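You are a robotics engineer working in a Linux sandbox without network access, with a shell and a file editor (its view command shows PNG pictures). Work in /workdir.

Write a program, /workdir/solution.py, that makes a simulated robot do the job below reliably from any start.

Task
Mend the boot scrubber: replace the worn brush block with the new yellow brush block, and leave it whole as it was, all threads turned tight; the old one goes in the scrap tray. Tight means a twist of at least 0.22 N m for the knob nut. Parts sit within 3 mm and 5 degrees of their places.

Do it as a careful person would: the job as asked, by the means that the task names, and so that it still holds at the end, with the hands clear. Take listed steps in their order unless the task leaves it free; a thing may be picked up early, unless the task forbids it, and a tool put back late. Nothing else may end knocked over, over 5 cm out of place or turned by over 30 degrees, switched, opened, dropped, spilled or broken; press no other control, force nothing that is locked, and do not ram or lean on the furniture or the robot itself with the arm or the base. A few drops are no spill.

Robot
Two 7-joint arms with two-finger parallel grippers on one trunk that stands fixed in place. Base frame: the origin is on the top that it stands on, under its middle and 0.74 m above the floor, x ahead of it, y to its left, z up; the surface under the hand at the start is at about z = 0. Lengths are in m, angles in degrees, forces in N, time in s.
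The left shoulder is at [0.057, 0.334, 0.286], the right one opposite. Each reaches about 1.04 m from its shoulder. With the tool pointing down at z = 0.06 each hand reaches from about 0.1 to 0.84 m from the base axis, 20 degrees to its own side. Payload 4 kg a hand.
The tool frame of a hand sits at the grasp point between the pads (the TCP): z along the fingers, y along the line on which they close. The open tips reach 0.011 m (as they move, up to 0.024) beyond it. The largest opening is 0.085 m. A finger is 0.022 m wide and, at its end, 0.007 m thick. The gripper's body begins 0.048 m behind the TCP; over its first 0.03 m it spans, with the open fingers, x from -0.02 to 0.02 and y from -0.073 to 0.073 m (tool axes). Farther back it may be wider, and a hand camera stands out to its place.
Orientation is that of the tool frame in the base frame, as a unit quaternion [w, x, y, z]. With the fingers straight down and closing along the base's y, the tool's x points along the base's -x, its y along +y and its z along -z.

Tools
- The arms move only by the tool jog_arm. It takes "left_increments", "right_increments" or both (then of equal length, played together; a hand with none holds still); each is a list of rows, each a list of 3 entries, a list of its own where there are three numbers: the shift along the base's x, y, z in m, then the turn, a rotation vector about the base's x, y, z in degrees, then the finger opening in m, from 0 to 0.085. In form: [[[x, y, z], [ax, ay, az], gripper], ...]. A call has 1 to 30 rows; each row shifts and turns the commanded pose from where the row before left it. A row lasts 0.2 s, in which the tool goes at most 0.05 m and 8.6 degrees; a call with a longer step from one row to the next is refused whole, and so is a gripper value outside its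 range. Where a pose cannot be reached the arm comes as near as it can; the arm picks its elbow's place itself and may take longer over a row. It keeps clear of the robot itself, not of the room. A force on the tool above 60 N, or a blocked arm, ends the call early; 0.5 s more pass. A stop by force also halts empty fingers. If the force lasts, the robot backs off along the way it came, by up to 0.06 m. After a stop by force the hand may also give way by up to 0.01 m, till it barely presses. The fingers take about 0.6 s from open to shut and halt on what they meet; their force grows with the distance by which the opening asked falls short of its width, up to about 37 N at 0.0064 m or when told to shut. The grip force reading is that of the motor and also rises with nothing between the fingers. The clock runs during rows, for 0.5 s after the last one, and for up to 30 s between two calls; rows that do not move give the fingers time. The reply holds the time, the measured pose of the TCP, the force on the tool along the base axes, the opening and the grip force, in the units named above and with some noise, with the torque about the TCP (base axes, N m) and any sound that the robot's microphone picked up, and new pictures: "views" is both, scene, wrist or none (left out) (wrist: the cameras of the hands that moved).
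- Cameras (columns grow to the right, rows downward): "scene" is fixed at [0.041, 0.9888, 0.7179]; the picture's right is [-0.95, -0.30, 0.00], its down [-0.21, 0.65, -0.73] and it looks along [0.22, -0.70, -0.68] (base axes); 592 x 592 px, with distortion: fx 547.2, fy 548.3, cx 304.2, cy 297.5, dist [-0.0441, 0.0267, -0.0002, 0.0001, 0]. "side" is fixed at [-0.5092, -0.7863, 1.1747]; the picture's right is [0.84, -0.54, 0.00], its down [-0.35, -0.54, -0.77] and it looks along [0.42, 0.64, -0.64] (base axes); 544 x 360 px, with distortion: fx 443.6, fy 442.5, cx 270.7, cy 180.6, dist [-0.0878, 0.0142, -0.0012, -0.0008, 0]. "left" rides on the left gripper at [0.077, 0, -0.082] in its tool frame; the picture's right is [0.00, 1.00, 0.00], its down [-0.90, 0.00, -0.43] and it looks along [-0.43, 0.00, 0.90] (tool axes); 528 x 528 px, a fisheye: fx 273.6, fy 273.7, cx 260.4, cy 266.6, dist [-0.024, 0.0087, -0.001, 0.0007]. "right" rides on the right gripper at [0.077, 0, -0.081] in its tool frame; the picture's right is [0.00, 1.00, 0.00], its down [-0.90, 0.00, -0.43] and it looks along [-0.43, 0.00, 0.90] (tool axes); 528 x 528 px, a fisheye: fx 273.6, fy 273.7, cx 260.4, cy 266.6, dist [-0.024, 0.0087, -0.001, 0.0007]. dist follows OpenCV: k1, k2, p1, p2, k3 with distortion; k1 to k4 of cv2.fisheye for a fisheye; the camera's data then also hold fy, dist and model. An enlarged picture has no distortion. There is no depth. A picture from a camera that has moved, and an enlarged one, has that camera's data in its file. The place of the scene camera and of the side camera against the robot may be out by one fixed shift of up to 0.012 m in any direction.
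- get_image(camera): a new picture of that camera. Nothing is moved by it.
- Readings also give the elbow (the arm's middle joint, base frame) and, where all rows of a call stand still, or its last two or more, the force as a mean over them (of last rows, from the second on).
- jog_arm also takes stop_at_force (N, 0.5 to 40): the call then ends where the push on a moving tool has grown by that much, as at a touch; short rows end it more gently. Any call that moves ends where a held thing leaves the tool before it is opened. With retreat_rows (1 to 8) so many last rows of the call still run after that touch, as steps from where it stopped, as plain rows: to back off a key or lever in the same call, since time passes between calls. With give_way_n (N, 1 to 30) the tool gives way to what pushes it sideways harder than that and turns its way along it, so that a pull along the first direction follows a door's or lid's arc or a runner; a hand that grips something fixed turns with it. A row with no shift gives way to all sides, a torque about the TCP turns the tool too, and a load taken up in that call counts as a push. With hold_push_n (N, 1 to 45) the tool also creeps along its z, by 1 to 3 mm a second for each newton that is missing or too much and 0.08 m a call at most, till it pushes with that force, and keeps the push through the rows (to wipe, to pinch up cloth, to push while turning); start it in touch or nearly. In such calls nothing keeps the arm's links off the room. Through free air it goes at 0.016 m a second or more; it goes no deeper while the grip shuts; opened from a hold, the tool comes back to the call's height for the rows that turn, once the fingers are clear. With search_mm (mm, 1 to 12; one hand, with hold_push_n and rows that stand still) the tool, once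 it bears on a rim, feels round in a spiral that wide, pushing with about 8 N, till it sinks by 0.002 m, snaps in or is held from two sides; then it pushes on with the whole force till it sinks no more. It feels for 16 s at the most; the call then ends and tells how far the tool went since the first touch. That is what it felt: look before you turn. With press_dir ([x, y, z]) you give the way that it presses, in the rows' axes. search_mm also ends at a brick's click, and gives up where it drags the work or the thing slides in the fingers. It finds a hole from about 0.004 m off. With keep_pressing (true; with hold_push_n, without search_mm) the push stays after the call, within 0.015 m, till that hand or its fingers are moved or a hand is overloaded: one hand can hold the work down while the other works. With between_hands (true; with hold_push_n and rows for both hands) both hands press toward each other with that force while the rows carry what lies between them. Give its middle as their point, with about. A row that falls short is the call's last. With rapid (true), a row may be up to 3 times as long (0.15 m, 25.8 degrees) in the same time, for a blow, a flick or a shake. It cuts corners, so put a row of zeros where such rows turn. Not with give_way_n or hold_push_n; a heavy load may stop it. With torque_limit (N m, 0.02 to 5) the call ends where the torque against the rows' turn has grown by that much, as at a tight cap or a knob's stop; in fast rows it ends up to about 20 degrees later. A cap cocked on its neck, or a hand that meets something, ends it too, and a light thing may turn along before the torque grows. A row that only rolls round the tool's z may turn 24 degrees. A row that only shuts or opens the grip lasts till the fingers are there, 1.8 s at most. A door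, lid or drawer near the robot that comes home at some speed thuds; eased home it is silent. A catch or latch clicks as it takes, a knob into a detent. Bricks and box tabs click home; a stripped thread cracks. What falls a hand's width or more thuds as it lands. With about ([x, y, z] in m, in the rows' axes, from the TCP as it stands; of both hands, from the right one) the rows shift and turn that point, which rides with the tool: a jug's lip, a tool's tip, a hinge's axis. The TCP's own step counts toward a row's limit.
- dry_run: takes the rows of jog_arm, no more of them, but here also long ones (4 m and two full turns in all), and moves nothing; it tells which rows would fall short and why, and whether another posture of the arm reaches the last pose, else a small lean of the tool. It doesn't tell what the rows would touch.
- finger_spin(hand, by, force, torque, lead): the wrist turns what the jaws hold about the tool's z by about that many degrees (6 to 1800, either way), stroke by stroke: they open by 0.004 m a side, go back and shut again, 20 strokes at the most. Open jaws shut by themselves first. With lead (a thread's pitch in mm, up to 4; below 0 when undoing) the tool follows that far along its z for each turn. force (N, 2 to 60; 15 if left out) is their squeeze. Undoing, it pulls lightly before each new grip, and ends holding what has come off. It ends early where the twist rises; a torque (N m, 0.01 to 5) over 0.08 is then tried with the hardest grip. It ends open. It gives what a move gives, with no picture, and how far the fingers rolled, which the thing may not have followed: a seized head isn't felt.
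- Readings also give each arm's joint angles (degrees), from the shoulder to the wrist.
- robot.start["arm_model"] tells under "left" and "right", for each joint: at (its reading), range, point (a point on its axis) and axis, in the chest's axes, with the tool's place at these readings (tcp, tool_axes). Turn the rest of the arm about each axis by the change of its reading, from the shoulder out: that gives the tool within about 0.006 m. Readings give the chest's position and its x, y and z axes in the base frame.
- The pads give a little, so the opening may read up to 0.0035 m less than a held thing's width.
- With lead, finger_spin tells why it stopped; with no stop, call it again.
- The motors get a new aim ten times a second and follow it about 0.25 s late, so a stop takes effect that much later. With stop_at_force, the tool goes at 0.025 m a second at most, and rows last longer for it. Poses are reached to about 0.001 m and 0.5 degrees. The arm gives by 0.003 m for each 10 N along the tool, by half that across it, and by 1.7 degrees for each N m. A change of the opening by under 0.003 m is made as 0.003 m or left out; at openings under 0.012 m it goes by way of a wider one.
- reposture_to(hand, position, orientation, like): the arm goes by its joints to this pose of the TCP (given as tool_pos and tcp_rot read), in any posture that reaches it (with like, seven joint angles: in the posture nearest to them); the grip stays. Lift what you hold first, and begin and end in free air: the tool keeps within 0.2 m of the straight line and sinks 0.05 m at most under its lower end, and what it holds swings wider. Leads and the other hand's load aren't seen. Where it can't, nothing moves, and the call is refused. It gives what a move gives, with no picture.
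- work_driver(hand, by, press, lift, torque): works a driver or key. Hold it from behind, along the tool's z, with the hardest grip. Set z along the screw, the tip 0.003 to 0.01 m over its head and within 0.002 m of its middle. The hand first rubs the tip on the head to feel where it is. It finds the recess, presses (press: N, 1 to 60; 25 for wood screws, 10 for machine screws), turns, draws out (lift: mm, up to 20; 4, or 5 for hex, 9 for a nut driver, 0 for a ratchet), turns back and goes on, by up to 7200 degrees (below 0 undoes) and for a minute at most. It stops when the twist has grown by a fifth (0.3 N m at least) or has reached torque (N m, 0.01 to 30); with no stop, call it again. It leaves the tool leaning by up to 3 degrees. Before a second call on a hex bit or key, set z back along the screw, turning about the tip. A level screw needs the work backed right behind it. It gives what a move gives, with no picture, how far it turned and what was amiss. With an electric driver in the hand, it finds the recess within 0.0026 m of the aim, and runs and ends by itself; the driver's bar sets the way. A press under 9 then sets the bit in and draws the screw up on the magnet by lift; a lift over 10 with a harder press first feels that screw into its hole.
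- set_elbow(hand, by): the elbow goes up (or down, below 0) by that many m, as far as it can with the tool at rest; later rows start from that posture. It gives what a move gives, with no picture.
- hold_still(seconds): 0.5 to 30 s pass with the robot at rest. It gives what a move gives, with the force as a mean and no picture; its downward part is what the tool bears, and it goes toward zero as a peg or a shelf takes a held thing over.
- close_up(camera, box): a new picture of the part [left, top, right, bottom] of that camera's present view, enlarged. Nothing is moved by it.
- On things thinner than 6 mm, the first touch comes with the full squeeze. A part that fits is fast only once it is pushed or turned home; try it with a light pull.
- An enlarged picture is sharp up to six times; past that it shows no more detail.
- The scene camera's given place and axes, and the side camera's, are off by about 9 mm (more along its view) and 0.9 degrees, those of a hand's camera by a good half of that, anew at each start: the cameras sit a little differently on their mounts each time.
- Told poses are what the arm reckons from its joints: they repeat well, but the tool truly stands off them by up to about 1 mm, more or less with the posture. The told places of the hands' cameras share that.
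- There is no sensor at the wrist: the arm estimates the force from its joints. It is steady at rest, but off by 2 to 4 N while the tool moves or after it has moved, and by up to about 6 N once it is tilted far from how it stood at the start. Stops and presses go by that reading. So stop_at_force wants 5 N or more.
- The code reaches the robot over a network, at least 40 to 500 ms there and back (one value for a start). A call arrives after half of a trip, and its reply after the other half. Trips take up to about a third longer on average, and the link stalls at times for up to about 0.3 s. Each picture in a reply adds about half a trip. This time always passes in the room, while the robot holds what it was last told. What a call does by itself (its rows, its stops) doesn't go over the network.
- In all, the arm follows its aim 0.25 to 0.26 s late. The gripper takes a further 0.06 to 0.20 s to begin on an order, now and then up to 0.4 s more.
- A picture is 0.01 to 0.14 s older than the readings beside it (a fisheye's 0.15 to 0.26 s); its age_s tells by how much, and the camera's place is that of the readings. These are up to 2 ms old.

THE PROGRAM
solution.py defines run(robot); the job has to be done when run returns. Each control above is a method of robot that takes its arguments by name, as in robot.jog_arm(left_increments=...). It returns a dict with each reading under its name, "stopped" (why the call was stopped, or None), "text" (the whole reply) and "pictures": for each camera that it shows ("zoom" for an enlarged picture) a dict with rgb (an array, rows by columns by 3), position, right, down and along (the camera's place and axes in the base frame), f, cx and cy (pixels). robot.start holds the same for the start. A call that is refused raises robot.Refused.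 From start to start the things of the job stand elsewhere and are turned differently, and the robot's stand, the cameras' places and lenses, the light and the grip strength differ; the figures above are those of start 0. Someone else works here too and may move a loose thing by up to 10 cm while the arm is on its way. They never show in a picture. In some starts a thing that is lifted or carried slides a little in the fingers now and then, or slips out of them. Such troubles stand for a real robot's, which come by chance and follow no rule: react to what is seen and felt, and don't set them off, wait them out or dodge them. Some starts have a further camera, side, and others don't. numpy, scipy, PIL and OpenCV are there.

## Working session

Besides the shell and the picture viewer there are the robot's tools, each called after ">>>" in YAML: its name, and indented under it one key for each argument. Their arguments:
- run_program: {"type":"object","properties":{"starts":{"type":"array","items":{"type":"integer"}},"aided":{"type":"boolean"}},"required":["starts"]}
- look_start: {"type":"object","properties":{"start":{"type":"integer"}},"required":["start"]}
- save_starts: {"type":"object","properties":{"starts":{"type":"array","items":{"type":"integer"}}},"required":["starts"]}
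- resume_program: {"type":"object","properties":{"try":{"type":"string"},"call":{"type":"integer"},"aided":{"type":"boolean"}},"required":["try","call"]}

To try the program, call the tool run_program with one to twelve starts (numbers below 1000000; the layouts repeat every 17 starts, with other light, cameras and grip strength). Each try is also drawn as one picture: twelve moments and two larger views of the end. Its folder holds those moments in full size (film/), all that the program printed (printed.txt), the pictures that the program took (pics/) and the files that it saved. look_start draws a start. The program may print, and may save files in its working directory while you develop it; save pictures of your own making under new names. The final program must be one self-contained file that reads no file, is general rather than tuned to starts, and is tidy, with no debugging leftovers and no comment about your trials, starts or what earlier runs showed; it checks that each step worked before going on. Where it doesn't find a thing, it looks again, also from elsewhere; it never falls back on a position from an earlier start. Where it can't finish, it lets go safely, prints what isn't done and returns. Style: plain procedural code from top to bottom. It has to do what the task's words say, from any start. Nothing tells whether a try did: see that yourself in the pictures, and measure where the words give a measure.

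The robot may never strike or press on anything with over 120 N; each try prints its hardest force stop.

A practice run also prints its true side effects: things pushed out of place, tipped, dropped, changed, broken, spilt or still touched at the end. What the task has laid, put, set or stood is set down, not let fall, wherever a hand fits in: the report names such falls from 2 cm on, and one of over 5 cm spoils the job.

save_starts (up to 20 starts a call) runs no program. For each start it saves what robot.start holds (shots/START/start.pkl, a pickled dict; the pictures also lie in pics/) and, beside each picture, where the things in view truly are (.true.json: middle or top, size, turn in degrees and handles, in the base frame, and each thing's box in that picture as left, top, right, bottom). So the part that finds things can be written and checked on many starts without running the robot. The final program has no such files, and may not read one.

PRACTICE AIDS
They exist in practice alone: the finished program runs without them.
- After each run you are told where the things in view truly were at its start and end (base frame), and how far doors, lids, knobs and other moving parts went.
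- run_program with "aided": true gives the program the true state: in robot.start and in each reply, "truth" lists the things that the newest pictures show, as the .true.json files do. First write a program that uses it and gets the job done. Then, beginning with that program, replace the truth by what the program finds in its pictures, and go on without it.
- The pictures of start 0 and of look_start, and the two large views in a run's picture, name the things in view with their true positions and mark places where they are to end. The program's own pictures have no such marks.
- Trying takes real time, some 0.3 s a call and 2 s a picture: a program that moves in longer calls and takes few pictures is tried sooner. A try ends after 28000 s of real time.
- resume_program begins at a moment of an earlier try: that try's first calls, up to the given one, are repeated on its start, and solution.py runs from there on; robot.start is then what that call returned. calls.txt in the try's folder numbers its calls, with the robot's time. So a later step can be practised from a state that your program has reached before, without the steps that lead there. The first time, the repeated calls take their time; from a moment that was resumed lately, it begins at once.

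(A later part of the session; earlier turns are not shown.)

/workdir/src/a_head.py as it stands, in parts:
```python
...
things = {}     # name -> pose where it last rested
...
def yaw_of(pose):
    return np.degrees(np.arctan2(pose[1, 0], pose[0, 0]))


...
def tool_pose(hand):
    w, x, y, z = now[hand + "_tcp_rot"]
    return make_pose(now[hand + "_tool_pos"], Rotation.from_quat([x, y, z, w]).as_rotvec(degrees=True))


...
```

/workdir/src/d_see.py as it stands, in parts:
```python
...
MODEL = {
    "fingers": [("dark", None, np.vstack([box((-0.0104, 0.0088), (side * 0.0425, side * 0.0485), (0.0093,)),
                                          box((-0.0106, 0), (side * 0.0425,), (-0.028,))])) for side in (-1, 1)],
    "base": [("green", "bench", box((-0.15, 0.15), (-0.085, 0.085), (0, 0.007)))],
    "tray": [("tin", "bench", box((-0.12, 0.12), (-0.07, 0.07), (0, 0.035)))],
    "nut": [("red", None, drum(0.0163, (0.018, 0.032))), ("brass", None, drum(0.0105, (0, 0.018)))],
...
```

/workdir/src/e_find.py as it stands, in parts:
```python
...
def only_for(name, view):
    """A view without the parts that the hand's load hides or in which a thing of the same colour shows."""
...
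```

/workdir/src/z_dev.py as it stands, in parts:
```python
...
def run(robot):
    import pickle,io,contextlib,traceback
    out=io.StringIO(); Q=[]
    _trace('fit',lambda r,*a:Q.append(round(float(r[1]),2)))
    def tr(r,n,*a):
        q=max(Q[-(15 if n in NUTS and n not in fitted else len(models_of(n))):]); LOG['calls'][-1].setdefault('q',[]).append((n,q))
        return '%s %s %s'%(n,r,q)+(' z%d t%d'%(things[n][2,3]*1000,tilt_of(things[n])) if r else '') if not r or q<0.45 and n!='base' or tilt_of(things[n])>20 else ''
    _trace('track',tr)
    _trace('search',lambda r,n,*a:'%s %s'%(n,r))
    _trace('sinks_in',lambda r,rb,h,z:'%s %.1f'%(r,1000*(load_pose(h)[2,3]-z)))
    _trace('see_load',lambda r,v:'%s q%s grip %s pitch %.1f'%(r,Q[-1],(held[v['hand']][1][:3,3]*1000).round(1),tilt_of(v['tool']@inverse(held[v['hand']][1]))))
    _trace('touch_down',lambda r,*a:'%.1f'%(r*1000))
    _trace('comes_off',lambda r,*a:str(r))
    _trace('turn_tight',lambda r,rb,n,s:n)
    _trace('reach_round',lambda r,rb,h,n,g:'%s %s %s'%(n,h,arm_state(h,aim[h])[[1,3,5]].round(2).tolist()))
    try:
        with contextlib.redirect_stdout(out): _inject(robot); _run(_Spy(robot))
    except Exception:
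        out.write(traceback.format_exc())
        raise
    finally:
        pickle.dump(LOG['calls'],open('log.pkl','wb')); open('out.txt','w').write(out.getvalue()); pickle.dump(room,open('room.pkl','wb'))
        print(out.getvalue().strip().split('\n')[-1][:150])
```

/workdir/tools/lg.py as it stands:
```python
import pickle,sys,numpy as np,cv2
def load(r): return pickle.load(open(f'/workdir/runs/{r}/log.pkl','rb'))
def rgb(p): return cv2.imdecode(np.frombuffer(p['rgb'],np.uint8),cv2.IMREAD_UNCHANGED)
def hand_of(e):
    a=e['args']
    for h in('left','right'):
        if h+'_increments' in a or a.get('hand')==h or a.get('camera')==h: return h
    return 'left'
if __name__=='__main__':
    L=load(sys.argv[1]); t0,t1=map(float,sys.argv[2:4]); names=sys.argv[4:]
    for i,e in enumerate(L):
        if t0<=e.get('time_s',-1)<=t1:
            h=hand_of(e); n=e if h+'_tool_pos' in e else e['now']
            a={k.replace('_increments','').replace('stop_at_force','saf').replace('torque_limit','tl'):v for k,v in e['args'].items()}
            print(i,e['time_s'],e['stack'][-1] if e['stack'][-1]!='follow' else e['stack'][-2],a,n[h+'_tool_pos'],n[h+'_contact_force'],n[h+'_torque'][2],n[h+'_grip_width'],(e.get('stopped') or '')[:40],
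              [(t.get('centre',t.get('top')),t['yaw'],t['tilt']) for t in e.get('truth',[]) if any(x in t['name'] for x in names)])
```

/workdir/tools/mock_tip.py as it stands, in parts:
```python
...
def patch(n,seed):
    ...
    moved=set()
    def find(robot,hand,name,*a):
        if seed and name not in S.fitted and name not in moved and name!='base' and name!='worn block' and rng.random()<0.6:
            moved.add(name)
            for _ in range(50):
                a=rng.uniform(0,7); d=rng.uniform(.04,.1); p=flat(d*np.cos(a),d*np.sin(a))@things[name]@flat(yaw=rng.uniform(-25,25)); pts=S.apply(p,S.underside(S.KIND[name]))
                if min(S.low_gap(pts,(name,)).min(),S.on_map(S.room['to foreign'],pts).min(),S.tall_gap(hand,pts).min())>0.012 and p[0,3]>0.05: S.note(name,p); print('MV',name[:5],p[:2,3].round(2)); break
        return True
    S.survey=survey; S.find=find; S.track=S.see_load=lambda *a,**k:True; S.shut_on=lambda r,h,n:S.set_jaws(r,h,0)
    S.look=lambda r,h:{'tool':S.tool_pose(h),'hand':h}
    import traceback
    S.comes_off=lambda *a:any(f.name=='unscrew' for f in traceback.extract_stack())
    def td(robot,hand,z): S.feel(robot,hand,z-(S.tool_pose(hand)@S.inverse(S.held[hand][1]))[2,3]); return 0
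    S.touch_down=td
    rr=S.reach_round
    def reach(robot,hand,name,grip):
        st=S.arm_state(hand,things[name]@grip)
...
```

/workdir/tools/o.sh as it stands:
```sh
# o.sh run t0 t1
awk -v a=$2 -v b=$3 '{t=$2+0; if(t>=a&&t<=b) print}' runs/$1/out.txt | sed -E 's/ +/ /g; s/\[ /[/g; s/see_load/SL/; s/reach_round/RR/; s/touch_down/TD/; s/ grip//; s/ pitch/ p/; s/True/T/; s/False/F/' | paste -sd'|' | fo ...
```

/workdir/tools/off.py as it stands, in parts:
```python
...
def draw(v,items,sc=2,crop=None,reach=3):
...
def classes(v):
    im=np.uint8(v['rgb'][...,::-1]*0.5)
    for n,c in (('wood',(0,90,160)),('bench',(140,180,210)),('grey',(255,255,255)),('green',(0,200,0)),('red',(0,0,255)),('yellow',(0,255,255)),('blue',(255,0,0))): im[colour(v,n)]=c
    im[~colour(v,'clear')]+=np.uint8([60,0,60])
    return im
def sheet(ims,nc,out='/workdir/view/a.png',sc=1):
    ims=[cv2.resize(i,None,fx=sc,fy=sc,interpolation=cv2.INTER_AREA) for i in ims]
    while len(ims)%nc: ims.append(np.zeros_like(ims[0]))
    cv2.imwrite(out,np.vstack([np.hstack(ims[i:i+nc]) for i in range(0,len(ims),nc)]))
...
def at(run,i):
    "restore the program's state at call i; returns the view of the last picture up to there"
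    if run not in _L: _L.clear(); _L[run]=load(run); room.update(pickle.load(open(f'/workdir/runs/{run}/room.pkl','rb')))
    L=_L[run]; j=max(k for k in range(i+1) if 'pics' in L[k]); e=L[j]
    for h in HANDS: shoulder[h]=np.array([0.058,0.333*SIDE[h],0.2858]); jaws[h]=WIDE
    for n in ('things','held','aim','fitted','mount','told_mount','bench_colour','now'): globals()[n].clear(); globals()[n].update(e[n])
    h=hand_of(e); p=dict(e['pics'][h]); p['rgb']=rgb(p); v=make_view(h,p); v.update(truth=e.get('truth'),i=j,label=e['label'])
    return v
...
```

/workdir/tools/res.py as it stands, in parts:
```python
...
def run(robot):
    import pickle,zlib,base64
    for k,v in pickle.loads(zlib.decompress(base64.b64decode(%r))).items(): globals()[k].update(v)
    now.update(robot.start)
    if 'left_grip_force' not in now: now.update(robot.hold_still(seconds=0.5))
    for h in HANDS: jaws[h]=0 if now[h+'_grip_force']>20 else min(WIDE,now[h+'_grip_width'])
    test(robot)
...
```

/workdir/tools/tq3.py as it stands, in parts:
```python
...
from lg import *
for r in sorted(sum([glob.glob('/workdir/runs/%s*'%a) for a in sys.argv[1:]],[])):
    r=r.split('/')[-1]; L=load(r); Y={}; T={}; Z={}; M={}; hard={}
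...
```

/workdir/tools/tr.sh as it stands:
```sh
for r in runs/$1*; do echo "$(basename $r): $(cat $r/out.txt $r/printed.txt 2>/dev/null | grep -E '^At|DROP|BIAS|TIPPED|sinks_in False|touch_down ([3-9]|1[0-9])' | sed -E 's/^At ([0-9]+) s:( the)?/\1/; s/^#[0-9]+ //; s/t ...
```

>>> run_program:
  starts: [71,77,84,72,73,78,80,85,88,93,96,100]
  aided: true

```text
start 71: the program ran to its end; ended at 1171 s after 535 calls; force stops 0; side effects: none; picture: runs/017_start71/film.png
truly, at the start (base frame, m): scrubber base middle [0.259, 0.257, 0.021], turned -108.0 degrees; yellow brush block middle [0.296, 0.245, 0.029], turned -108.0 degrees; yellow brush block middle [0.257, -0.105, 0.022], turned 90.0 degrees; clamp frame middle [0.259, 0.257, 0.048], turned -108.0 degrees; knob nut middle [0.296, 0.373, 0.045], turned -108.0 degrees; knob nut middle [0.221, 0.141, 0.045], turned -108.0 degrees; worn brush block middle [0.222, 0.269, 0.029], turned -108.0 degrees; scrap tray top [0.26, 0.595, 0.004], turned -90.0 degrees; scrap tray middle [0.26, 0.595, 0.018], turned -90.0 degrees; leaflet middle [0.58, 0.323, 0.133], turned -85.0 degrees; repair log book middle [0.32, -0.335, 0.009], turned -93.0 degrees
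truly, at the end (base frame, m): scrubber base middle [0.257, 0.257, 0.021], turned -107.0 degrees; yellow brush block middle [0.294, 0.245, 0.029], turned -107.0 degrees; yellow brush block middle [0.22, 0.269, 0.029], turned 73.0 degrees; clamp frame middle [0.257, 0.257, 0.048], turned -107.0 degrees; knob nut middle [0.294, 0.373, 0.045], turned -145.0 degrees; knob nut middle [0.221, 0.14, 0.045], turned -169.0 degrees; worn brush block middle [0.257, 0.595, 0.026], turned 90.0 degrees; scrap tray top [0.26, 0.595, 0.004], turned -90.0 degrees; scrap tray middle [0.26, 0.595, 0.018], turned -90.0 degrees
The scrubber is mended.

start 77: the program ran to its end; ended at 1288 s after 603 calls; force stops 0; side effects: none; picture: runs/017_start77/film.png
truly, at the start (base frame, m): scrubber base middle [0.368, 0.143, 0.021], turned 140.0 degrees; yellow brush block middle [0.343, 0.113, 0.029], turned 140.0 degrees; yellow brush block middle [0.103, 0.126, 0.022], turned -71.0 degrees; clamp frame middle [0.368, 0.143, 0.048], turned 140.0 degrees; knob nut middle [0.461, 0.064, 0.045], turned 140.0 degrees; knob nut middle [0.275, 0.222, 0.045], turned 140.0 degrees; worn brush block middle [0.394, 0.173, 0.029], turned 140.0 degrees; scrap tray top [0.745, 0.09, 0.004], turned 180.0 degrees; leaflet middle [0.481, -0.232, 0.133], turned -166.0 degrees
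truly, at the end (base frame, m): scrubber base middle [0.368, 0.143, 0.021], turned 140.0 degrees; yellow brush block middle [0.343, 0.114, 0.029], turned 140.0 degrees; yellow brush block middle [0.394, 0.173, 0.029], turned -41.0 degrees; clamp frame middle [0.369, 0.143, 0.048], turned 140.0 degrees; knob nut middle [0.461, 0.064, 0.045], turned -35.0 degrees; knob nut middle [0.275, 0.222, 0.045], turned 62.0 degrees; worn brush block middle [0.746, 0.089, 0.026], turned -180.0 degrees; scrap tray top [0.745, 0.09, 0.004], turned 180.0 degrees; recorder lid middle [0.075, -0.77, 0.021], turned 0.0 degrees; leaflet middle [0.38, -0.536, 0.133], turned 0.0 degrees; recorder case middle [0.35, -0.922, 0.025], turned 0.0 degrees; cell board middle [0.085, -0.935, 0.011], turned 0.0 degrees
The scrubber is mended.

start 84: the program ran to its end; ended at 1289 s after 464 calls; force stops 0; side effects: scrubber worn on the floor; scrap tray was pushed out of place; scrubber worn was dropped, not set down; picture: runs/017_start84/film.png
truly, at the start (base frame, m): scrubber base middle [0.231, -0.023, 0.021], turned -43.0 degrees; yellow brush block middle [0.258, 0.005, 0.029], turned -43.0 degrees; yellow brush block middle [0.226, -0.301, 0.022], turned 131.0 degrees; clamp frame middle [0.231, -0.023, 0.048], turned -43.0 degrees; knob nut middle [0.142, 0.06, 0.045], turned -43.0 degrees; knob nut middle [0.32, -0.107, 0.045], turned -43.0 degrees; worn brush block middle [0.204, -0.052, 0.029], turned -43.0 degrees; scrap tray top [0.26, 0.295, 0.004], turned -90.0 degrees; leaflet middle [0.578, -0.152, 0.133], turned -85.0 degrees; scrap tray middle [0.26, 0.295, 0.018], turned -90.0 degrees
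truly, at the end (base frame, m): scrubber base middle [0.231, -0.023, 0.021], turned -43.0 degrees; yellow brush block middle [0.361, -0.201, 0.022], turned -133.0 degrees; yellow brush block middle [0.226, -0.301, 0.022], turned 131.0 degrees; clamp frame middle [0.44, 0.221, 0.023], turned -88.0 degrees; knob nut middle [0.301, 0.12, 0.016], turned -27.0 degrees; knob nut middle [0.386, -0.291, 0.016], turned -143.0 degrees; worn brush block middle [0.284, 0.929, -0.716], turned 45.0 degrees; repair log book middle [0.32, -0.635, 0.009], turned -93.0 degrees
Not done: scrap the worn block; fit the new block; fit the frame; screw on the second nut; screw on the first nut; tighten the first nut; tighten the

start 72: the program ran to its end; ended at 1164 s after 562 calls; force stops 0; side effects: none; picture: runs/017_start72/film.png
truly, at the start (base frame, m): scrubber base middle [0.308, -0.101, 0.021], turned -149.0 degrees; yellow brush block middle [0.328, -0.134, 0.029], turned -149.0 degrees; yellow brush block middle [0.37, -0.357, 0.022], turned -134.0 degrees; clamp frame middle [0.308, -0.101, 0.048], turned -149.0 degrees; knob nut middle [0.413, -0.038, 0.045], turned -149.0 degrees; knob nut middle [0.203, -0.164, 0.045], turned -149.0 degrees; worn brush block middle [0.288, -0.068, 0.029], turned -149.0 degrees; scrap tray top [0.31, 0.345, 0.004], turned -90.0 degrees; leaflet middle [0.628, 0.012, 0.133], turned -89.0 degrees; scrap tray middle [0.31, 0.345, 0.018], turned -90.0 degrees
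truly, at the end (base frame, m): scrubber base middle [0.308, -0.101, 0.021], turned -149.0 degrees; yellow brush block middle [0.328, -0.134, 0.029], turned -149.0 degrees; yellow brush block middle [0.288, -0.067, 0.029], turned -149.0 degrees; clamp frame middle [0.308, -0.1, 0.048], turned -149.0 degrees; knob nut middle [0.413, -0.039, 0.045], turned 47.0 degrees; knob nut middle [0.203, -0.164, 0.045], turned -74.0 degrees; worn brush block middle [0.309, 0.351, 0.026], turned -90.0 degrees; scrap tray top [0.31, 0.345, 0.004], turned -90.0 degrees; repair log book middle [0.37, -0.585, 0.009], turned -93.0 degrees
The scrubber is mended.

start 73: the program ran to its end; ended at 1277 s after 621 calls; force stops 0; side effects: none; picture: runs/017_start73/film.png
truly, at the start (base frame, m): scrubber base middle [0.452, 0.074, 0.021], turned 175.0 degrees; yellow brush block middle [0.448, 0.035, 0.029], turned 175.0 degrees; yellow brush block middle [0.12, 0.125, 0.022], turned -129.0 degrees; clamp frame middle [0.452, 0.074, 0.048], turned 175.0 degrees; knob nut middle [0.573, 0.063, 0.045], turned 175.0 degrees; knob nut middle [0.33, 0.084, 0.045], turned 175.0 degrees; worn brush block middle [0.455, 0.113, 0.029], turned 175.0 degrees; scrap tray top [0.745, 0.09, 0.004], turned 180.0 degrees; leaflet middle [0.372, -0.17, 0.133], turned 180.0 degrees
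truly, at the end (base frame, m): scrubber base middle [0.451, 0.074, 0.021], turned 175.0 degrees; yellow brush block middle [0.447, 0.035, 0.029], turned 175.0 degrees; yellow brush block middle [0.455, 0.113, 0.029], turned 175.0 degrees; clamp frame middle [0.452, 0.074, 0.048], turned 175.0 degrees; knob nut middle [0.573, 0.063, 0.045], turned -132.0 degrees; knob nut middle [0.33, 0.084, 0.045], turned -154.0 degrees; worn brush block middle [0.748, 0.089, 0.026], turned 180.0 degrees; scrap tray top [0.745, 0.09, 0.004], turned -180.0 degrees; leaflet middle [0.363, -0.578, 0.133], turned -6.0 degrees; recorder lid middle [0.075, -0.77, 0.021], turned 0.0 degrees; recorder case middle [0.35, -0.922, 0.025], turned 0.0 degrees; cell board middle [0.085, -0.935, 0.011], turned 0.0 degrees
The scrubber is mended.

start 78: the program ran to its end; ended at 1383 s after 617 calls; force stops 0; side effects: none; picture: runs/017_start78/film.png
truly, at the start (base frame, m): scrubber base middle [0.214, -0.097, 0.021], turned -83.0 degrees; yellow brush block middle [0.253, -0.092, 0.029], turned -83.0 degrees; yellow brush block middle [0.264, -0.368, 0.022], turned 149.0 degrees; clamp frame middle [0.214, -0.097, 0.048], turned -83.0 degrees; knob nut middle [0.199, 0.024, 0.045], turned -83.0 degrees; knob nut middle [0.229, -0.218, 0.045], turned -83.0 degrees; worn brush block middle [0.176, -0.101, 0.029], turned -83.0 degrees; scrap tray top [0.26, 0.295, 0.004], turned -90.0 degrees; leaflet middle [0.575, 0.023, 0.133], turned -72.0 degrees; repair log book middle [0.32, -0.635, 0.009], turned -93.0 degrees; scrap tray middle [0.26, 0.295, 0.018], turned -90.0 degrees
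truly, at the end (base frame, m): scrubber base middle [0.214, -0.096, 0.021], turned -83.0 degrees; yellow brush block middle [0.252, -0.092, 0.029], turned -83.0 degrees; yellow brush block middle [0.175, -0.101, 0.029], turned -83.0 degrees; clamp frame middle [0.213, -0.096, 0.048], turned -83.0 degrees; knob nut middle [0.198, 0.025, 0.045], turned -151.0 degrees; knob nut middle [0.23, -0.217, 0.045], turned -35.0 degrees; worn brush block middle [0.261, 0.298, 0.026], turned -90.0 degrees; repair log book middle [0.32, -0.635, 0.009], turned -93.0 degrees
The scrubber is mended.

start 80: the program ran to its end; ended at 1176 s after 579 calls; force stops 0; side effects: none; picture: runs/017_start80/film.png
truly, at the start (base frame, m): scrubber base middle [0.431, 0.115, 0.021], turned 121.0 degrees; yellow brush block middle [0.398, 0.095, 0.029], turned 121.0 degrees; yellow brush block middle [0.123, -0.07, 0.022], turned 101.0 degrees; clamp frame middle [0.431, 0.115, 0.048], turned 121.0 degrees; knob nut middle [0.494, 0.01, 0.045], turned 121.0 degrees; knob nut middle [0.368, 0.219, 0.045], turned 121.0 degrees; worn brush block middle [0.465, 0.135, 0.029], turned 121.0 degrees; scrap tray top [0.745, 0.09, 0.004], turned 180.0 degrees; leaflet middle [0.489, -0.215, 0.133], turned -180.0 degrees; scrap tray middle [0.745, 0.09, 0.018], turned 180.0 degrees
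truly, at the end (base frame, m): scrubber base middle [0.431, 0.114, 0.021], turned 121.0 degrees; yellow brush block middle [0.398, 0.095, 0.029], turned 121.0 degrees; yellow brush block middle [0.465, 0.134, 0.029], turned 121.0 degrees; clamp frame middle [0.431, 0.115, 0.048], turned 121.0 degrees; knob nut middle [0.493, 0.01, 0.045], turned 96.0 degrees; knob nut middle [0.368, 0.219, 0.045], turned -81.0 degrees; worn brush block middle [0.746, 0.087, 0.026], turned -180.0 degrees; scrap tray top [0.745, 0.09, 0.004], turned -180.0 degrees; recorder lid middle [0.075, -0.77, 0.021], turned 0.0 degrees; leaflet middle [0.38, -0.536, 0.133], turned 0.0 degrees; recorder case middle [0.35, -0.922, 0.025], turned 0.0 degrees; cell board middle [0.085, -0.935, 0.011], turned 0.0 degrees
The scrubber is mended.

start 85: the program ran to its end; ended at 1086 s after 554 calls; force stops 0; side effects: none; picture: runs/017_start85/film.png
truly, at the start (base frame, m): scrubber base middle [0.254, 0.218, 0.021], turned -91.0 degrees; yellow brush block middle [0.293, 0.217, 0.029], turned -91.0 degrees; yellow brush block middle [0.173, -0.063, 0.022], turned -10.0 degrees; clamp frame middle [0.254, 0.218, 0.048], turned -91.0 degrees; knob nut middle [0.256, 0.34, 0.045], turned -91.0 degrees; knob nut middle [0.252, 0.096, 0.045], turned -91.0 degrees; worn brush block middle [0.215, 0.219, 0.029], turned -91.0 degrees; scrap tray top [0.21, 0.595, 0.004], turned -90.0 degrees; leaflet middle [0.544, 0.233, 0.133], turned -94.0 degrees; scrap tray middle [0.21, 0.595, 0.018], turned -90.0 degrees
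truly, at the end (base frame, m): scrubber base middle [0.254, 0.218, 0.021], turned -91.0 degrees; yellow brush block middle [0.292, 0.217, 0.029], turned -91.0 degrees; yellow brush block middle [0.215, 0.219, 0.029], turned 89.0 degrees; clamp frame middle [0.253, 0.219, 0.048], turned -91.0 degrees; knob nut middle [0.256, 0.34, 0.045], turned -169.0 degrees; knob nut middle [0.251, 0.096, 0.045], turned -55.0 degrees; worn brush block middle [0.216, 0.593, 0.026], turned 90.0 degrees; scrap tray top [0.21, 0.595, 0.004], turned -90.0 degrees; scrap tray middle [0.21, 0.595, 0.018], turned -90.0 degrees
The scrubber is mended.

start 88: the program ran to its end; ended at 1057 s after 582 calls; force stops 0; side effects: none; picture: runs/017_start88/film.png
truly, at the start (base frame, m): scrubber base middle [0.259, 0.257, 0.021], turned -108.0 degrees; yellow brush block middle [0.296, 0.245, 0.029], turned -108.0 degrees; yellow brush block middle [0.257, -0.105, 0.022], turned 90.0 degrees; clamp frame middle [0.259, 0.257, 0.048], turned -108.0 degrees; knob nut middle [0.296, 0.373, 0.045], turned -108.0 degrees; knob nut middle [0.221, 0.141, 0.045], turned -108.0 degrees; worn brush block middle [0.222, 0.269, 0.029], turned -108.0 degrees; scrap tray top [0.26, 0.595, 0.004], turned -90.0 degrees; scrap tray middle [0.26, 0.595, 0.018], turned -90.0 degrees; leaflet middle [0.58, 0.323, 0.133], turned -85.0 degrees
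truly, at the end (base frame, m): scrubber base middle [0.256, 0.258, 0.021], turned -107.0 degrees; yellow brush block middle [0.293, 0.247, 0.029], turned -106.0 degrees; yellow brush block middle [0.219, 0.269, 0.029], turned 73.0 degrees; clamp frame middle [0.256, 0.259, 0.048], turned -107.0 degrees; knob nut middle [0.291, 0.375, 0.045], turned -135.0 degrees; knob nut middle [0.221, 0.141, 0.045], turned -168.0 degrees; worn brush block middle [0.261, 0.596, 0.026], turned 90.0 degrees; scrap tray top [0.26, 0.595, 0.004], turned -90.0 degrees; scrap tray middle [0.26, 0.595, 0.018], turned -90.0 degrees
The scrubber is mended.

start 93: the program ran to its end; ended at 1138 s after 559 calls; force stops 0; side effects: none; picture: runs/017_start93/film.png
truly, at the start (base frame, m): scrubber base middle [0.184, -0.064, 0.021], turned -74.0 degrees; yellow brush block middle [0.222, -0.053, 0.029], turned -74.0 degrees; yellow brush block middle [0.219, -0.405, 0.022], turned -141.0 degrees; clamp frame middle [0.184, -0.064, 0.048], turned -74.0 degrees; knob nut middle [0.151, 0.053, 0.045], turned -74.0 degrees; knob nut middle [0.218, -0.181, 0.045], turned -74.0 degrees; worn brush block middle [0.147, -0.075, 0.029], turned -74.0 degrees; scrap tray top [0.26, 0.295, 0.004], turned -90.0 degrees; leaflet middle [0.555, -0.201, 0.133], turned -94.0 degrees; scrap tray middle [0.26, 0.295, 0.018], turned -90.0 degrees
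truly, at the end (base frame, m): scrubber base middle [0.184, -0.064, 0.021], turned -74.0 degrees; yellow brush block middle [0.221, -0.053, 0.029], turned -74.0 degrees; yellow brush block middle [0.147, -0.074, 0.029], turned 106.0 degrees; clamp frame middle [0.184, -0.065, 0.048], turned -74.0 degrees; knob nut middle [0.151, 0.053, 0.045], turned -179.0 degrees; knob nut middle [0.218, -0.181, 0.045], turned -21.0 degrees; worn brush block middle [0.26, 0.298, 0.026], turned -90.0 degrees; scrap tray top [0.26, 0.295, 0.004], turned -90.0 degrees; repair log book middle [0.32, -0.635, 0.009], turned -93.0 degrees
The scrubber is mended.

start 96: the program ran to its end; ended at 1209 s after 654 calls; force stops 0; side effects: none; picture: runs/017_start96/film.png
truly, at the start (base frame, m): scrubber base middle [0.256, 0.32, 0.021], turned -66.0 degrees; yellow brush block middle [0.292, 0.335, 0.029], turned -66.0 degrees; yellow brush block middle [0.126, -0.016, 0.022], turned 71.0 degrees; clamp frame middle [0.256, 0.32, 0.048], turned -66.0 degrees; knob nut middle [0.207, 0.432, 0.045], turned -66.0 degrees; knob nut middle [0.304, 0.208, 0.045], turned -66.0 degrees; worn brush block middle [0.22, 0.304, 0.029], turned -66.0 degrees; scrap tray top [0.31, 0.645, 0.004], turned -90.0 degrees; leaflet middle [0.541, 0.361, 0.133], turned -88.0 degrees; scrap tray middle [0.31, 0.645, 0.018], turned -90.0 degrees; repair log book middle [0.37, -0.285, 0.009], turned -93.0 degrees
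truly, at the end (base frame, m): scrubber base middle [0.254, 0.318, 0.021], turned -67.0 degrees; yellow brush block middle [0.289, 0.333, 0.029], turned -67.0 degrees; yellow brush block middle [0.218, 0.303, 0.029], turned 112.0 degrees; clamp frame middle [0.253, 0.318, 0.048], turned -68.0 degrees; knob nut middle [0.207, 0.431, 0.045], turned -111.0 degrees; knob nut middle [0.301, 0.205, 0.045], turned -46.0 degrees; worn brush block middle [0.314, 0.639, 0.026], turned 90.0 degrees; scrap tray top [0.31, 0.645, 0.004], turned -90.0 degrees; scrap tray middle [0.31, 0.645, 0.018], turned -90.0 degrees
The scrubber is mended.

start 100: the program ran to its end; ended at 1196 s after 725 calls; force stops 0; side effects: none; picture: runs/017_start100/film.png
truly, at the start (base frame, m): scrubber base middle [0.236, 0.276, 0.021], turned -89.0 degrees; yellow brush block middle [0.275, 0.277, 0.029], turned -89.0 degrees; yellow brush block middle [0.21, 0.004, 0.022], turned 158.0 degrees; clamp frame middle [0.236, 0.276, 0.048], turned -89.0 degrees; knob nut middle [0.233, 0.398, 0.045], turned -89.0 degrees; knob nut middle [0.239, 0.154, 0.045], turned -89.0 degrees; worn brush block middle [0.197, 0.275, 0.029], turned -89.0 degrees; scrap tray top [0.21, 0.645, 0.004], turned -90.0 degrees; leaflet middle [0.512, 0.256, 0.133], turned -76.0 degrees; scrap tray middle [0.21, 0.645, 0.018], turned -90.0 degrees
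truly, at the end (base frame, m): scrubber base middle [0.236, 0.276, 0.021], turned -89.0 degrees; yellow brush block middle [0.275, 0.277, 0.029], turned -89.0 degrees; yellow brush block middle [0.197, 0.275, 0.029], turned -89.0 degrees; clamp frame middle [0.235, 0.276, 0.048], turned -89.0 degrees; knob nut middle [0.234, 0.398, 0.045], turned 127.0 degrees; knob nut middle [0.239, 0.154, 0.045], turned -175.0 degrees; worn brush block middle [0.21, 0.645, 0.026], turned 90.0 degrees; scrap tray top [0.21, 0.645, 0.004], turned -90.0 degrees; scrap tray middle [0.21, 0.645, 0.018], turned -90.0 degrees
The scrubber is mended.
```

```bash
cd /workdir && bash tools/tr.sh 017; python3 tools/tq3.py 017 | sed -E 's/[0-9.]+\.\.[0-9.]+//g; s/max[0-9]+//g; s/ +/ /g' | paste -sd' '; bash tools/o.sh 017_start84 560 900 | cut -c1-3000
```

```text
017_start100: 
017_start71: 
017_start72: DROP N1|184 N1 has slipped.|210 N1 NW|237 N1 NW|850 N1 needs another grip.
017_start73: DROP N1|207 N1 has slipped.|234 N1 NW|256 N1 NW|278 N1 NW|303 N1 NW|330re is no room for the hand at the N1.|393s TD 4.0|DROP frame|566 frame has slipped.
017_start77: DROP N1|808 N1 has slipped.|838 N1 NW|899 N1 needs another grip.
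017_start78: DROP N2|378 N2 has slipped.|418 N2 NW|DROP worn block|571 worn block has slipped.|956 N1 has moved.|986 N1 NW
017_start80: DROP N2|342 N2 has slipped.|364 N2 NW|DROP new block|518 new block has slipped.|549 new block NW
017_start84: DROP N2|375 N2 has slipped.|415 N2 NW|462s TD 5.7|526 tray NW|642 left hand stopped: stopped in row 30 (left hand): the he|674 worn block NW|822 tray is not to be seen.|863s TD 10.5|909 worn block NW|1037 worn block NW|1082 worn block NW|1116 worn block NW|1155 worn block NW|1276 worn block NW
017_start85: 
017_start88: 404 worn block has moved.|432 worn block has moved.|885re is no room for the hand at the N1.
017_start93: 507 left hand has no free way.
017_start96: 523s TD 4.8|573 new block does not show clearly in the fingers.
00 fir -> n=2235 | sec -> n=2231 | 71 fir -> n=2244 | sec -> n=2229 | 72 fir -> n=2236 | sec -> n=2217 | 73 fir -> n=2239 | sec -> n=2213 | 77 fir -> n=2242 | sec -> n=2224 | 78 fir -> n=2244 | sec -> n=2214 | 80 fir -> n=2232 | sec -> n=2229 | 84 fir sec  85 fir -> n=2241 | sec -> n=2211 | 88 fir -> n=2235 | sec -> n=2228 | 93 fir -> n=2238 | sec -> n=2212 | 96 fir -> n=2233 | sec -> n=2211 |
#251 584s RR worn block left [0.61, -70.88, 0.01]|#257 600s track tray F 0.0|#257 600s track tray F 0.01|#257 600s track tray F 0.0|#257 600s track tray F 0.0|#257 600s search tray F|#259 603s track tray F 0.02|#259 603s track tray F 0.01|#259 603s track tray F 0.01|#259 603s track tray F 0.0|#259 603s search tray F|#261 607s track tray F 0.0|#261 607s track tray F 0.0|#261 607s track tray F 0.0|#261 607s track tray F 0.0|#261 607s search tray F|#263 610s track tray F 0.0|#263 610s track tray F 0.0|#263 610s track tray F 0.0|#263 610s track tray F 0.0|#263 610s search tray F|#265 616s track tray F 0.0|#265 616s track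 tray F 0.14|#265 616s track tray F 0.18|#265 616s track tray F 0.04|#265 616s search tray F|#267 620s track tray F 0.15|#267 620s track tray F 0.0|#267 620s track tray F 0.0|#267 620s track tray F 0.0|#267 620s search tray F|#270 630s track tray F 0.0|#270 630s track tray F 0.0|#270 630s track tray F 0.0|#270 630s track tray F 0.0|#270 630s search tray F|#272 635s track tray F 0.0|#272 635s track tray F 0.0|#272 635s track tray F 0.0|#272 635s track tray F 0.0|#272 635s search tray F|At 642 s: the left hand stopped: stopped in row 30 (left hand): the held thing left the tool; the commanded pose is now the measured one.|#281 667s track worn block F 0.0|#281 667s track worn block F 0.11|#281 667s track worn block F 0.04|#281 667s track worn block F 0.02|#281 667s search worn block F|#283 671s track worn block F 0.0|#283 671s track worn block F 0.05|#283 671s track worn block F 0.14|#283 671s track worn block F 0.11|#283 671s search worn block F|#285 674s track worn block F 0.0|#285 674s search worn block T|At 674 s: the worn block is not where it was.|#295 704s RR worn block left [0.42, 14.53, -8.03]|#300 716s track tray F 0.02|#300 716s track tray F 0.0|#300 716s track tray F 0.02|#300 716s track tray F 0.0|#300 716s search tray F|#302 718s track tray F 0.01|#302 718s track tray F 0.0|#302 718s track tray F 0.0|#302 718s track tray F 0.01|#302 718s search tray F|#304 722s track tray F 0.0|#304 722s track tray F 0.0|#304 722s track tray F 0.03|#304 722s track tray F 0.03|#304 722s search tray F|#306 725s track tray F 0.0|#306 725s track tray F 0.0|#306 725s track tray F 0.0|#306 725s track tray F 0.02|#306 725s search tray F|#308 731s track tray F 0.0|#308 731s track tray F 0.13|#308 731s track tray F 0.16|#308 731s track tray F 0.04|#308 731s search tray F|#310 735s track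 tray F 0.16|#310 735s track tray F 0.0|#310 735s track tray F 0.0|#310 735s track tray F 0.0|#310 735s search tray F|#313 746s track tray F 0.0|#313 746s track tray F 0.0|#313 746s track tray F 0.0|#313 746s track tray F 0.01|#313 746s search tray F|#315 750s track tray F 0.0|#315 750s track tray F 0.0|#315 750s track tray F 0.0|#315 750s track tray F 0.0|#315 750s search tray F|#320 772s track tray F 0.01|#320 772s track tray F 0.0|#320 772s track tray F 0.0|#320 772s track tray F 0.01|#320 772s search tray F|#325 796s track tray F 0.0|#325 796s track tray F 0.2|#32
```

View /workdir/runs/017_start84/film.png

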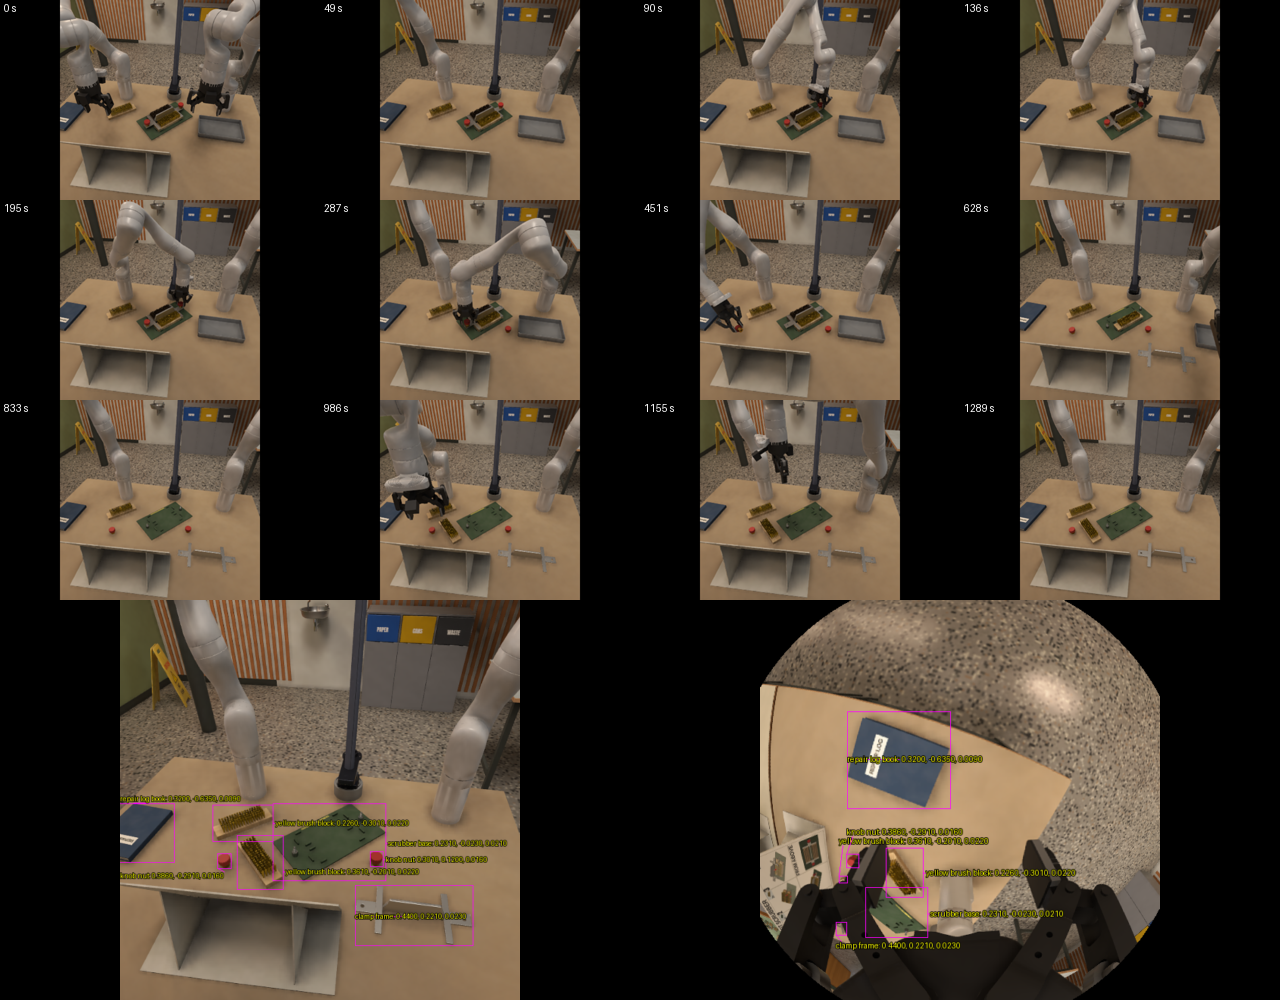

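```bash
cd /workdir && bash tools/o.sh 017_start84 495 583; cat > /tmp/t12.py <<'E'
exec(open('/workdir/tools/off.py').read())
run='017_start84'; L=load(run); ims=[]
P=[i for i,e in enumerate(L) if 'pics' in e and 515<e['now']['time_s']<602]
for i in P: print(i,L[i]['now']['time_s'],L[i]['stack'][-3:],L[i]['things']['tray'][:2,3],round(yaw_of(L[i]['things']['tray'])),list(L[i]['held']))
for i in [i for i in P if 'find' in L[i]['stack']][:3]:
    v=at(run,i); ims+=[draw(v,[(MODEL['tray'],things['tray'])],sc=1),classes(v)]
sheet(ims[:4],4,sc=0.8)
E
python3 /tmp/t12.py
```

```text
#215 500s TD -0.3|#225 516s RR worn block right [0.31, 74.98, -0.04]|#230 526s track tray F 0.0|#230 526s track tray F 0.04|#230 526s track tray F 0.0|#230 526s track tray T 0.38 z0 t0|#230 526s search tray T|At 526 s: the tray is not where it was.|#235 541s TD 28.2
230 526.4 ['come_over', 'find', 'look'] [0.26 0.29] 90 ['right']
239 545.9 ['release', 'find', 'look'] [0.34 0.44] -3 []
247 577.5 ['come_over', 'find', 'look'] [0.34 0.44] -3 []
249 579.4 ['take', 'reach_round', 'look'] [0.34 0.44] -3 []
257 600.1 ['come_over', 'find', 'look'] [0.34 0.44] -3 ['left']Traceback (most recent call last):
  File "/tmp/t12.py", line 6, in <module>
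    v=at(run,i); ims+=[draw(v,[(MODEL['tray'],things['tray'])],sc=1),classes(v)]
                                                                     ~~~~~~~^^^
  File "<string>", line 41, in classes
  File "/workdir/src/d_see.py", line 137, in colour
    return view[name]
           ~~~~^^^^^^
KeyError: 'blue'
```

View /workdir/view/a.png

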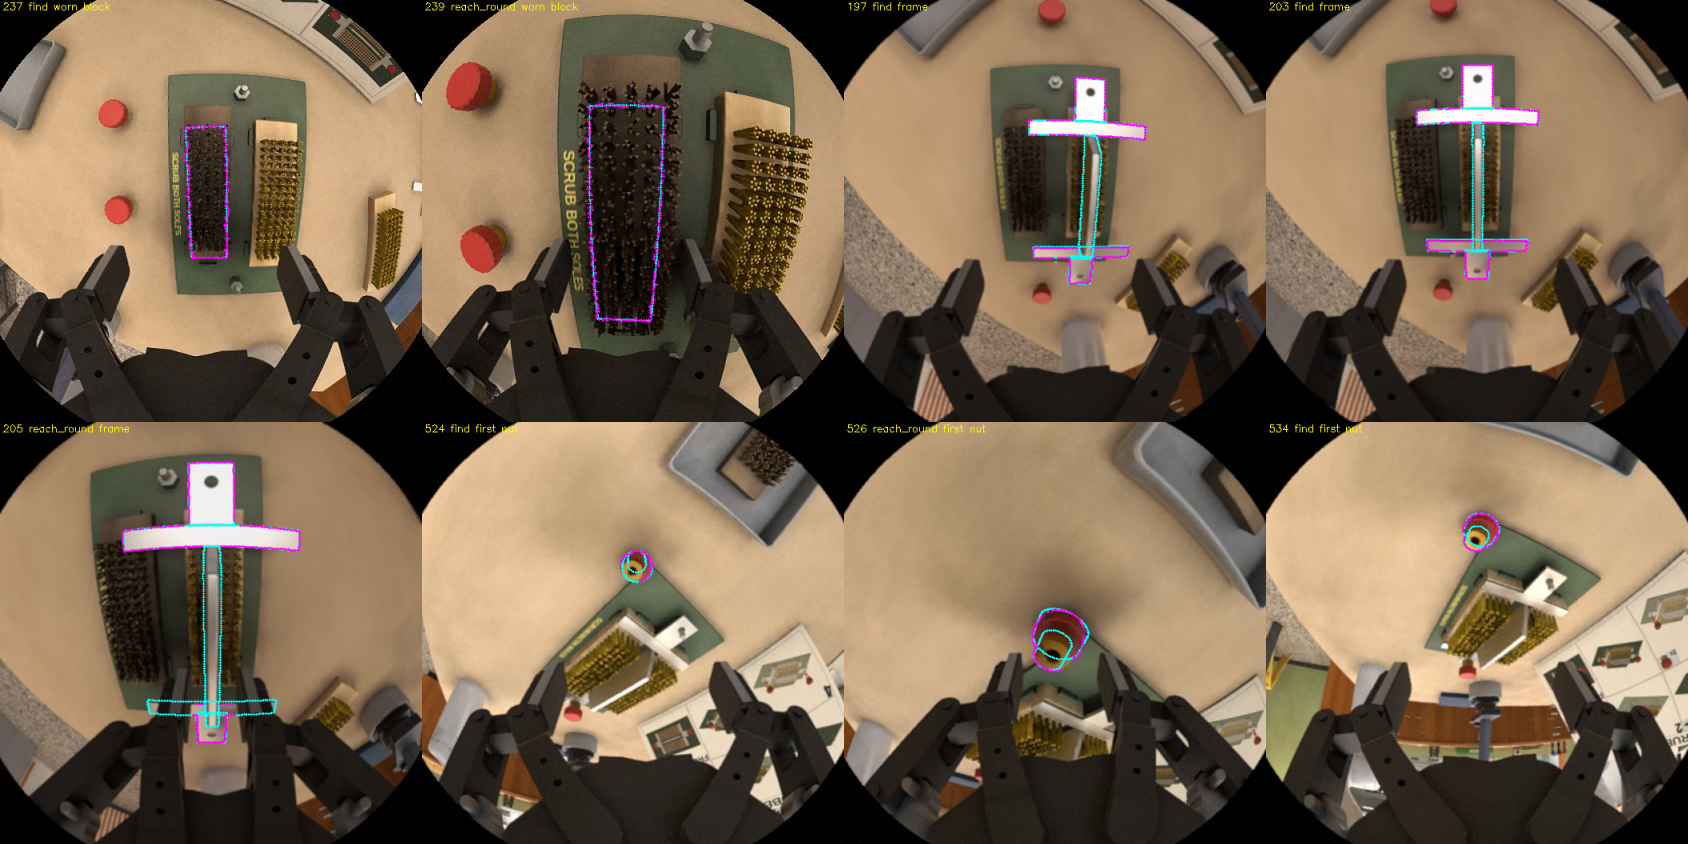

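```bash
cd /workdir && sed -i "s/,('blue',(255,0,0))//" tools/off.py && cat > /tmp/t12.py <<'E'
exec(open('/workdir/tools/off.py').read())
run='017_start84'; L=load(run)
v=at(run,230); ims=[draw(v,[(MODEL['tray'],things['tray']),(MODEL['tray'],L[239]['things']['tray'])],sc=1),classes(only_for('tray',v))]
print([t for t in v['truth'] if 'tray' in t['name'] or 'worn' in t['name']])
sheet(ims,2)
E
python3 /tmp/t12.py
```

```text
[{'name': 'worn brush block', 'centre': [0.259, 0.286, 0.057], 'size': [0.18, 0.05, 0.044], 'yaw': -89.0, 'tilt': 10, 'foot_top_z': [0.022, 0.092]}, {'name': 'scrap tray', 'top': [0.295, 0.493, 0.004], 'size': [0.234, 0.134], 'yaw': -93.0}, {'name': 'scrap tray', 'centre': [0.295, 0.493, 0.018], 'size': [0.24, 0.14, 0.035], 'yaw': -93.0, 'tilt': 0, 'foot_top_z': [0.0, 0.035]}]
```

View /workdir/view/a.png

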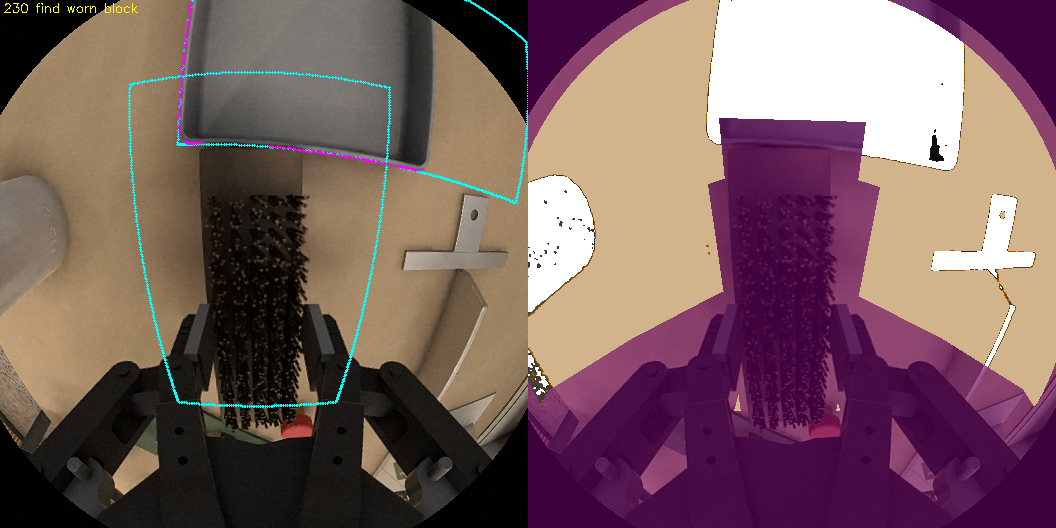

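```bash
cd /workdir && python3 tools/lg.py 017_start84 516 527 worn | cut -c1-200; cat > tools/slips.py <<'E'
# natural slides of held things: change of the true centre in the tool's frame between calls
import sys,glob; sys.path.insert(0,'/workdir/tools')
from lg import *
from scipy.spatial.transform import Rotation as R
LAB={'first nut':'knob nut','second nut':'knob nut','frame':'clamp frame','worn block':'worn brush block','new block':'yellow brush block'}
for r in sorted(sum([glob.glob('/workdir/runs/%s*'%a) for a in sys.argv[1:]],[])):
    r=r.split('/')[-1]; L=load(r); prev=None; inj='DROP' in open(f'/workdir/runs/{r}/out.txt').read()
    for i,e in enumerate(L):
        if e['call']!='jog_arm': continue
        h=hand_of(e); n=e['label'].split(' ',1)[1]
        if n not in LAB or 'swing' in e['stack'] or 'touch_down' in e['stack'] or 'sinks_in' in e['stack'] or e['stopped']=='dropped': prev=None; continue
        p=np.array(e[h+'_tool_pos']); q=e[h+'_tcp_rot']; M=R.from_quat(q[1:]+q[:1]).as_matrix(); T=[t for t in e.get('truth') or [] if t['name']==LAB[n]]
        if not T: continue
        t=min(T,key=lambda t:np.linalg.norm(t['centre']-p)); c=M.T@(t['centre']-p); w=e[h+'_grip_width']
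        if prev and 'set_jaws' not in e['stack'] and (np.linalg.norm(c-prev[0])>0.004 or abs(w-prev[1])>0.002):
            print(r.replace('_start','/'),i,n[:6],e['stack'][-3][:6],'rows',e['args'][h+'_increments'],'d',np.int32((c-prev[0])*1000).tolist(),'w%.1f>%.1f'%(prev[1]*1000,w*1000),'z%d>%d'%(prev[2]*1000,t['foot_top_z'][0]*1000),'t',t['tilt'],(e['stopped'] or '')[11:18],(e['stopped'] or '')[35:45])
        prev=(c,w,t['foot_top_z'][0]) if e[h+'_grip_force']>15 and w>0.003 and np.linalg.norm(c)<0.06 else None
E
python3 tools/slips.py 008 009 010 016 017
```

```text
225 516.3 feel {'right': 12, 'saf': 9} [0.2052, -0.0518, 0.032] [1.4, -1.1, 1.4] -0.06 0.0619  [([0.204, -0.052, 0.029], -43.0, 0)]
226 518.0 set_jaws {'right': 1} [0.205, -0.0522, 0.0323] [1.9, -3.4, 2.2] -0.39 0.05  [([0.204, -0.051, 0.029], -43.0, 0)]
227 519.7 feel {'right': 5, 'saf': 14} [0.2058, -0.0515, 0.0543] [1.9, -0.3, -0.9] -0.21 0.05  [([0.205, -0.051, 0.051], -43.0, 0)]
228 521.3 go {'right': 3} [0.2054, -0.0517, 0.0991] [0.7, 1.4, -2.7] -0.21 0.05  [([0.205, -0.051, 0.096], -43.0, 0)]
229 526.4 go {'right': 18} [0.2605, 0.2955, 0.0897] [0.9, -0.8, 0.5] -0.15 0.0432  [([0.259, 0.286, 0.058], -89.0, 10)]
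008/41 216 frame travel rows 18 d [0, 0, 4] w8.0>8.0 z69>19 t 0  
008/41 236 worn b travel rows 17 d [0, 0, 5] w49.9>49.9 z74>57 t 0  
008/41 254 new bl travel rows 21 d [1, 0, 7] w49.9>49.9 z68>59 t 1  
008/42 297 new bl travel rows 28 d [0, 0, 16] w50.0>42.0 z67>51 t 0  
008/49 374 second travel rows 5 d [-1, -1, 110] w32.8>0.0 z22>-8 t 70 row 5 ( held thing
009/23 265 worn b travel rows 3 d [-10, 0, 65] w50.0>39.2 z29>7 t 0 row 3 ( held thing
009/29 353 frame travel rows 18 d [0, 0, 5] w8.0>8.0 z73>22 t 0  
009/29 409 new bl travel rows 24 d [0, 0, 4] w50.0>50.0 z82>61 t 0  
009/29 433 frame travel rows 3 d [-1, -3, 82] w8.0>0.0 z22>0 t 0 row 3 ( eld thing 
009/29 500 second travel rows 26 d [0, 0, 4] w32.4>32.4 z13>23 t 2  
009/42 243 new bl travel rows 4 d [-15, 0, 36] w50.0>42.0 z42>0 t 0  
010/51 207 worn b travel rows 3 d [16, -1, 65] w49.9>26.1 z29>7 t 0 row 3 ( eld thing 
010/52 230 worn b travel rows 20 d [0, 0, 5] w50.0>50.0 z74>57 t 1  
010/65 261 worn b travel rows 30 d [2, 0, 12] w49.9>49.9 z75>62 t 1  
016/68 159 second travel rows 2 d [0, 0, 14] w32.8>32.0 z59>74 t 1  
016/71 395 first  aside_ rows 2 d [0, 0, 4] w32.4>32.0 z26>15 t 1  
016/71 412 first  travel rows 5 d [0, 0, 6] w32.0>32.0 z21>105 t 1  
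016/71 538 first  travel rows 5 d [0, -1, 6] w32.0>32.4 z22>106 t 1  
016/83 179 second lift rows 5 d [0, 0, 14] w32.3>32.3 z37>45 t 2  
016/83 181 second travel rows 25 d [0, 0, 4] w32.3>32.0 z74>9 t 1  
016/83 222 worn b travel rows 28 d [2, 0, 4] w49.9>49.9 z74>58 t 1  
016/83 250 new bl steer_ rows 2 d [-2, 0, 14] w49.9>41.9 z22>7 t 0  
016/83 282 new bl travel rows 19 d [0, 0, 5] w41.9>41.9 z66>14 t 0  
016/83 326 frame travel rows 3 d [1, -3, 83] w8.0>0.0 z22>0 t 0 row 3 ( held thing
017/84 229 worn b travel rows 18 d [-10, -1, 28] w50.0>43.2 z74>22 t 10  
017/84 253 worn b lift rows 5 d [0, 0, 23] w50.0>41.9 z0>0 t 0  
017/84 271 worn b travel rows 13 d [0, 0, 7] w41.9>41.9 z317>310 t 1  
017/84 273 worn b rest rows 30 d [71, -110, 539] w41.9>26.8 z310>-279 t 140 row 30  held thing
017/96 244 worn b travel rows 30 d [2, 0, 4] w50.1>50.1 z74>69 t 0  
```

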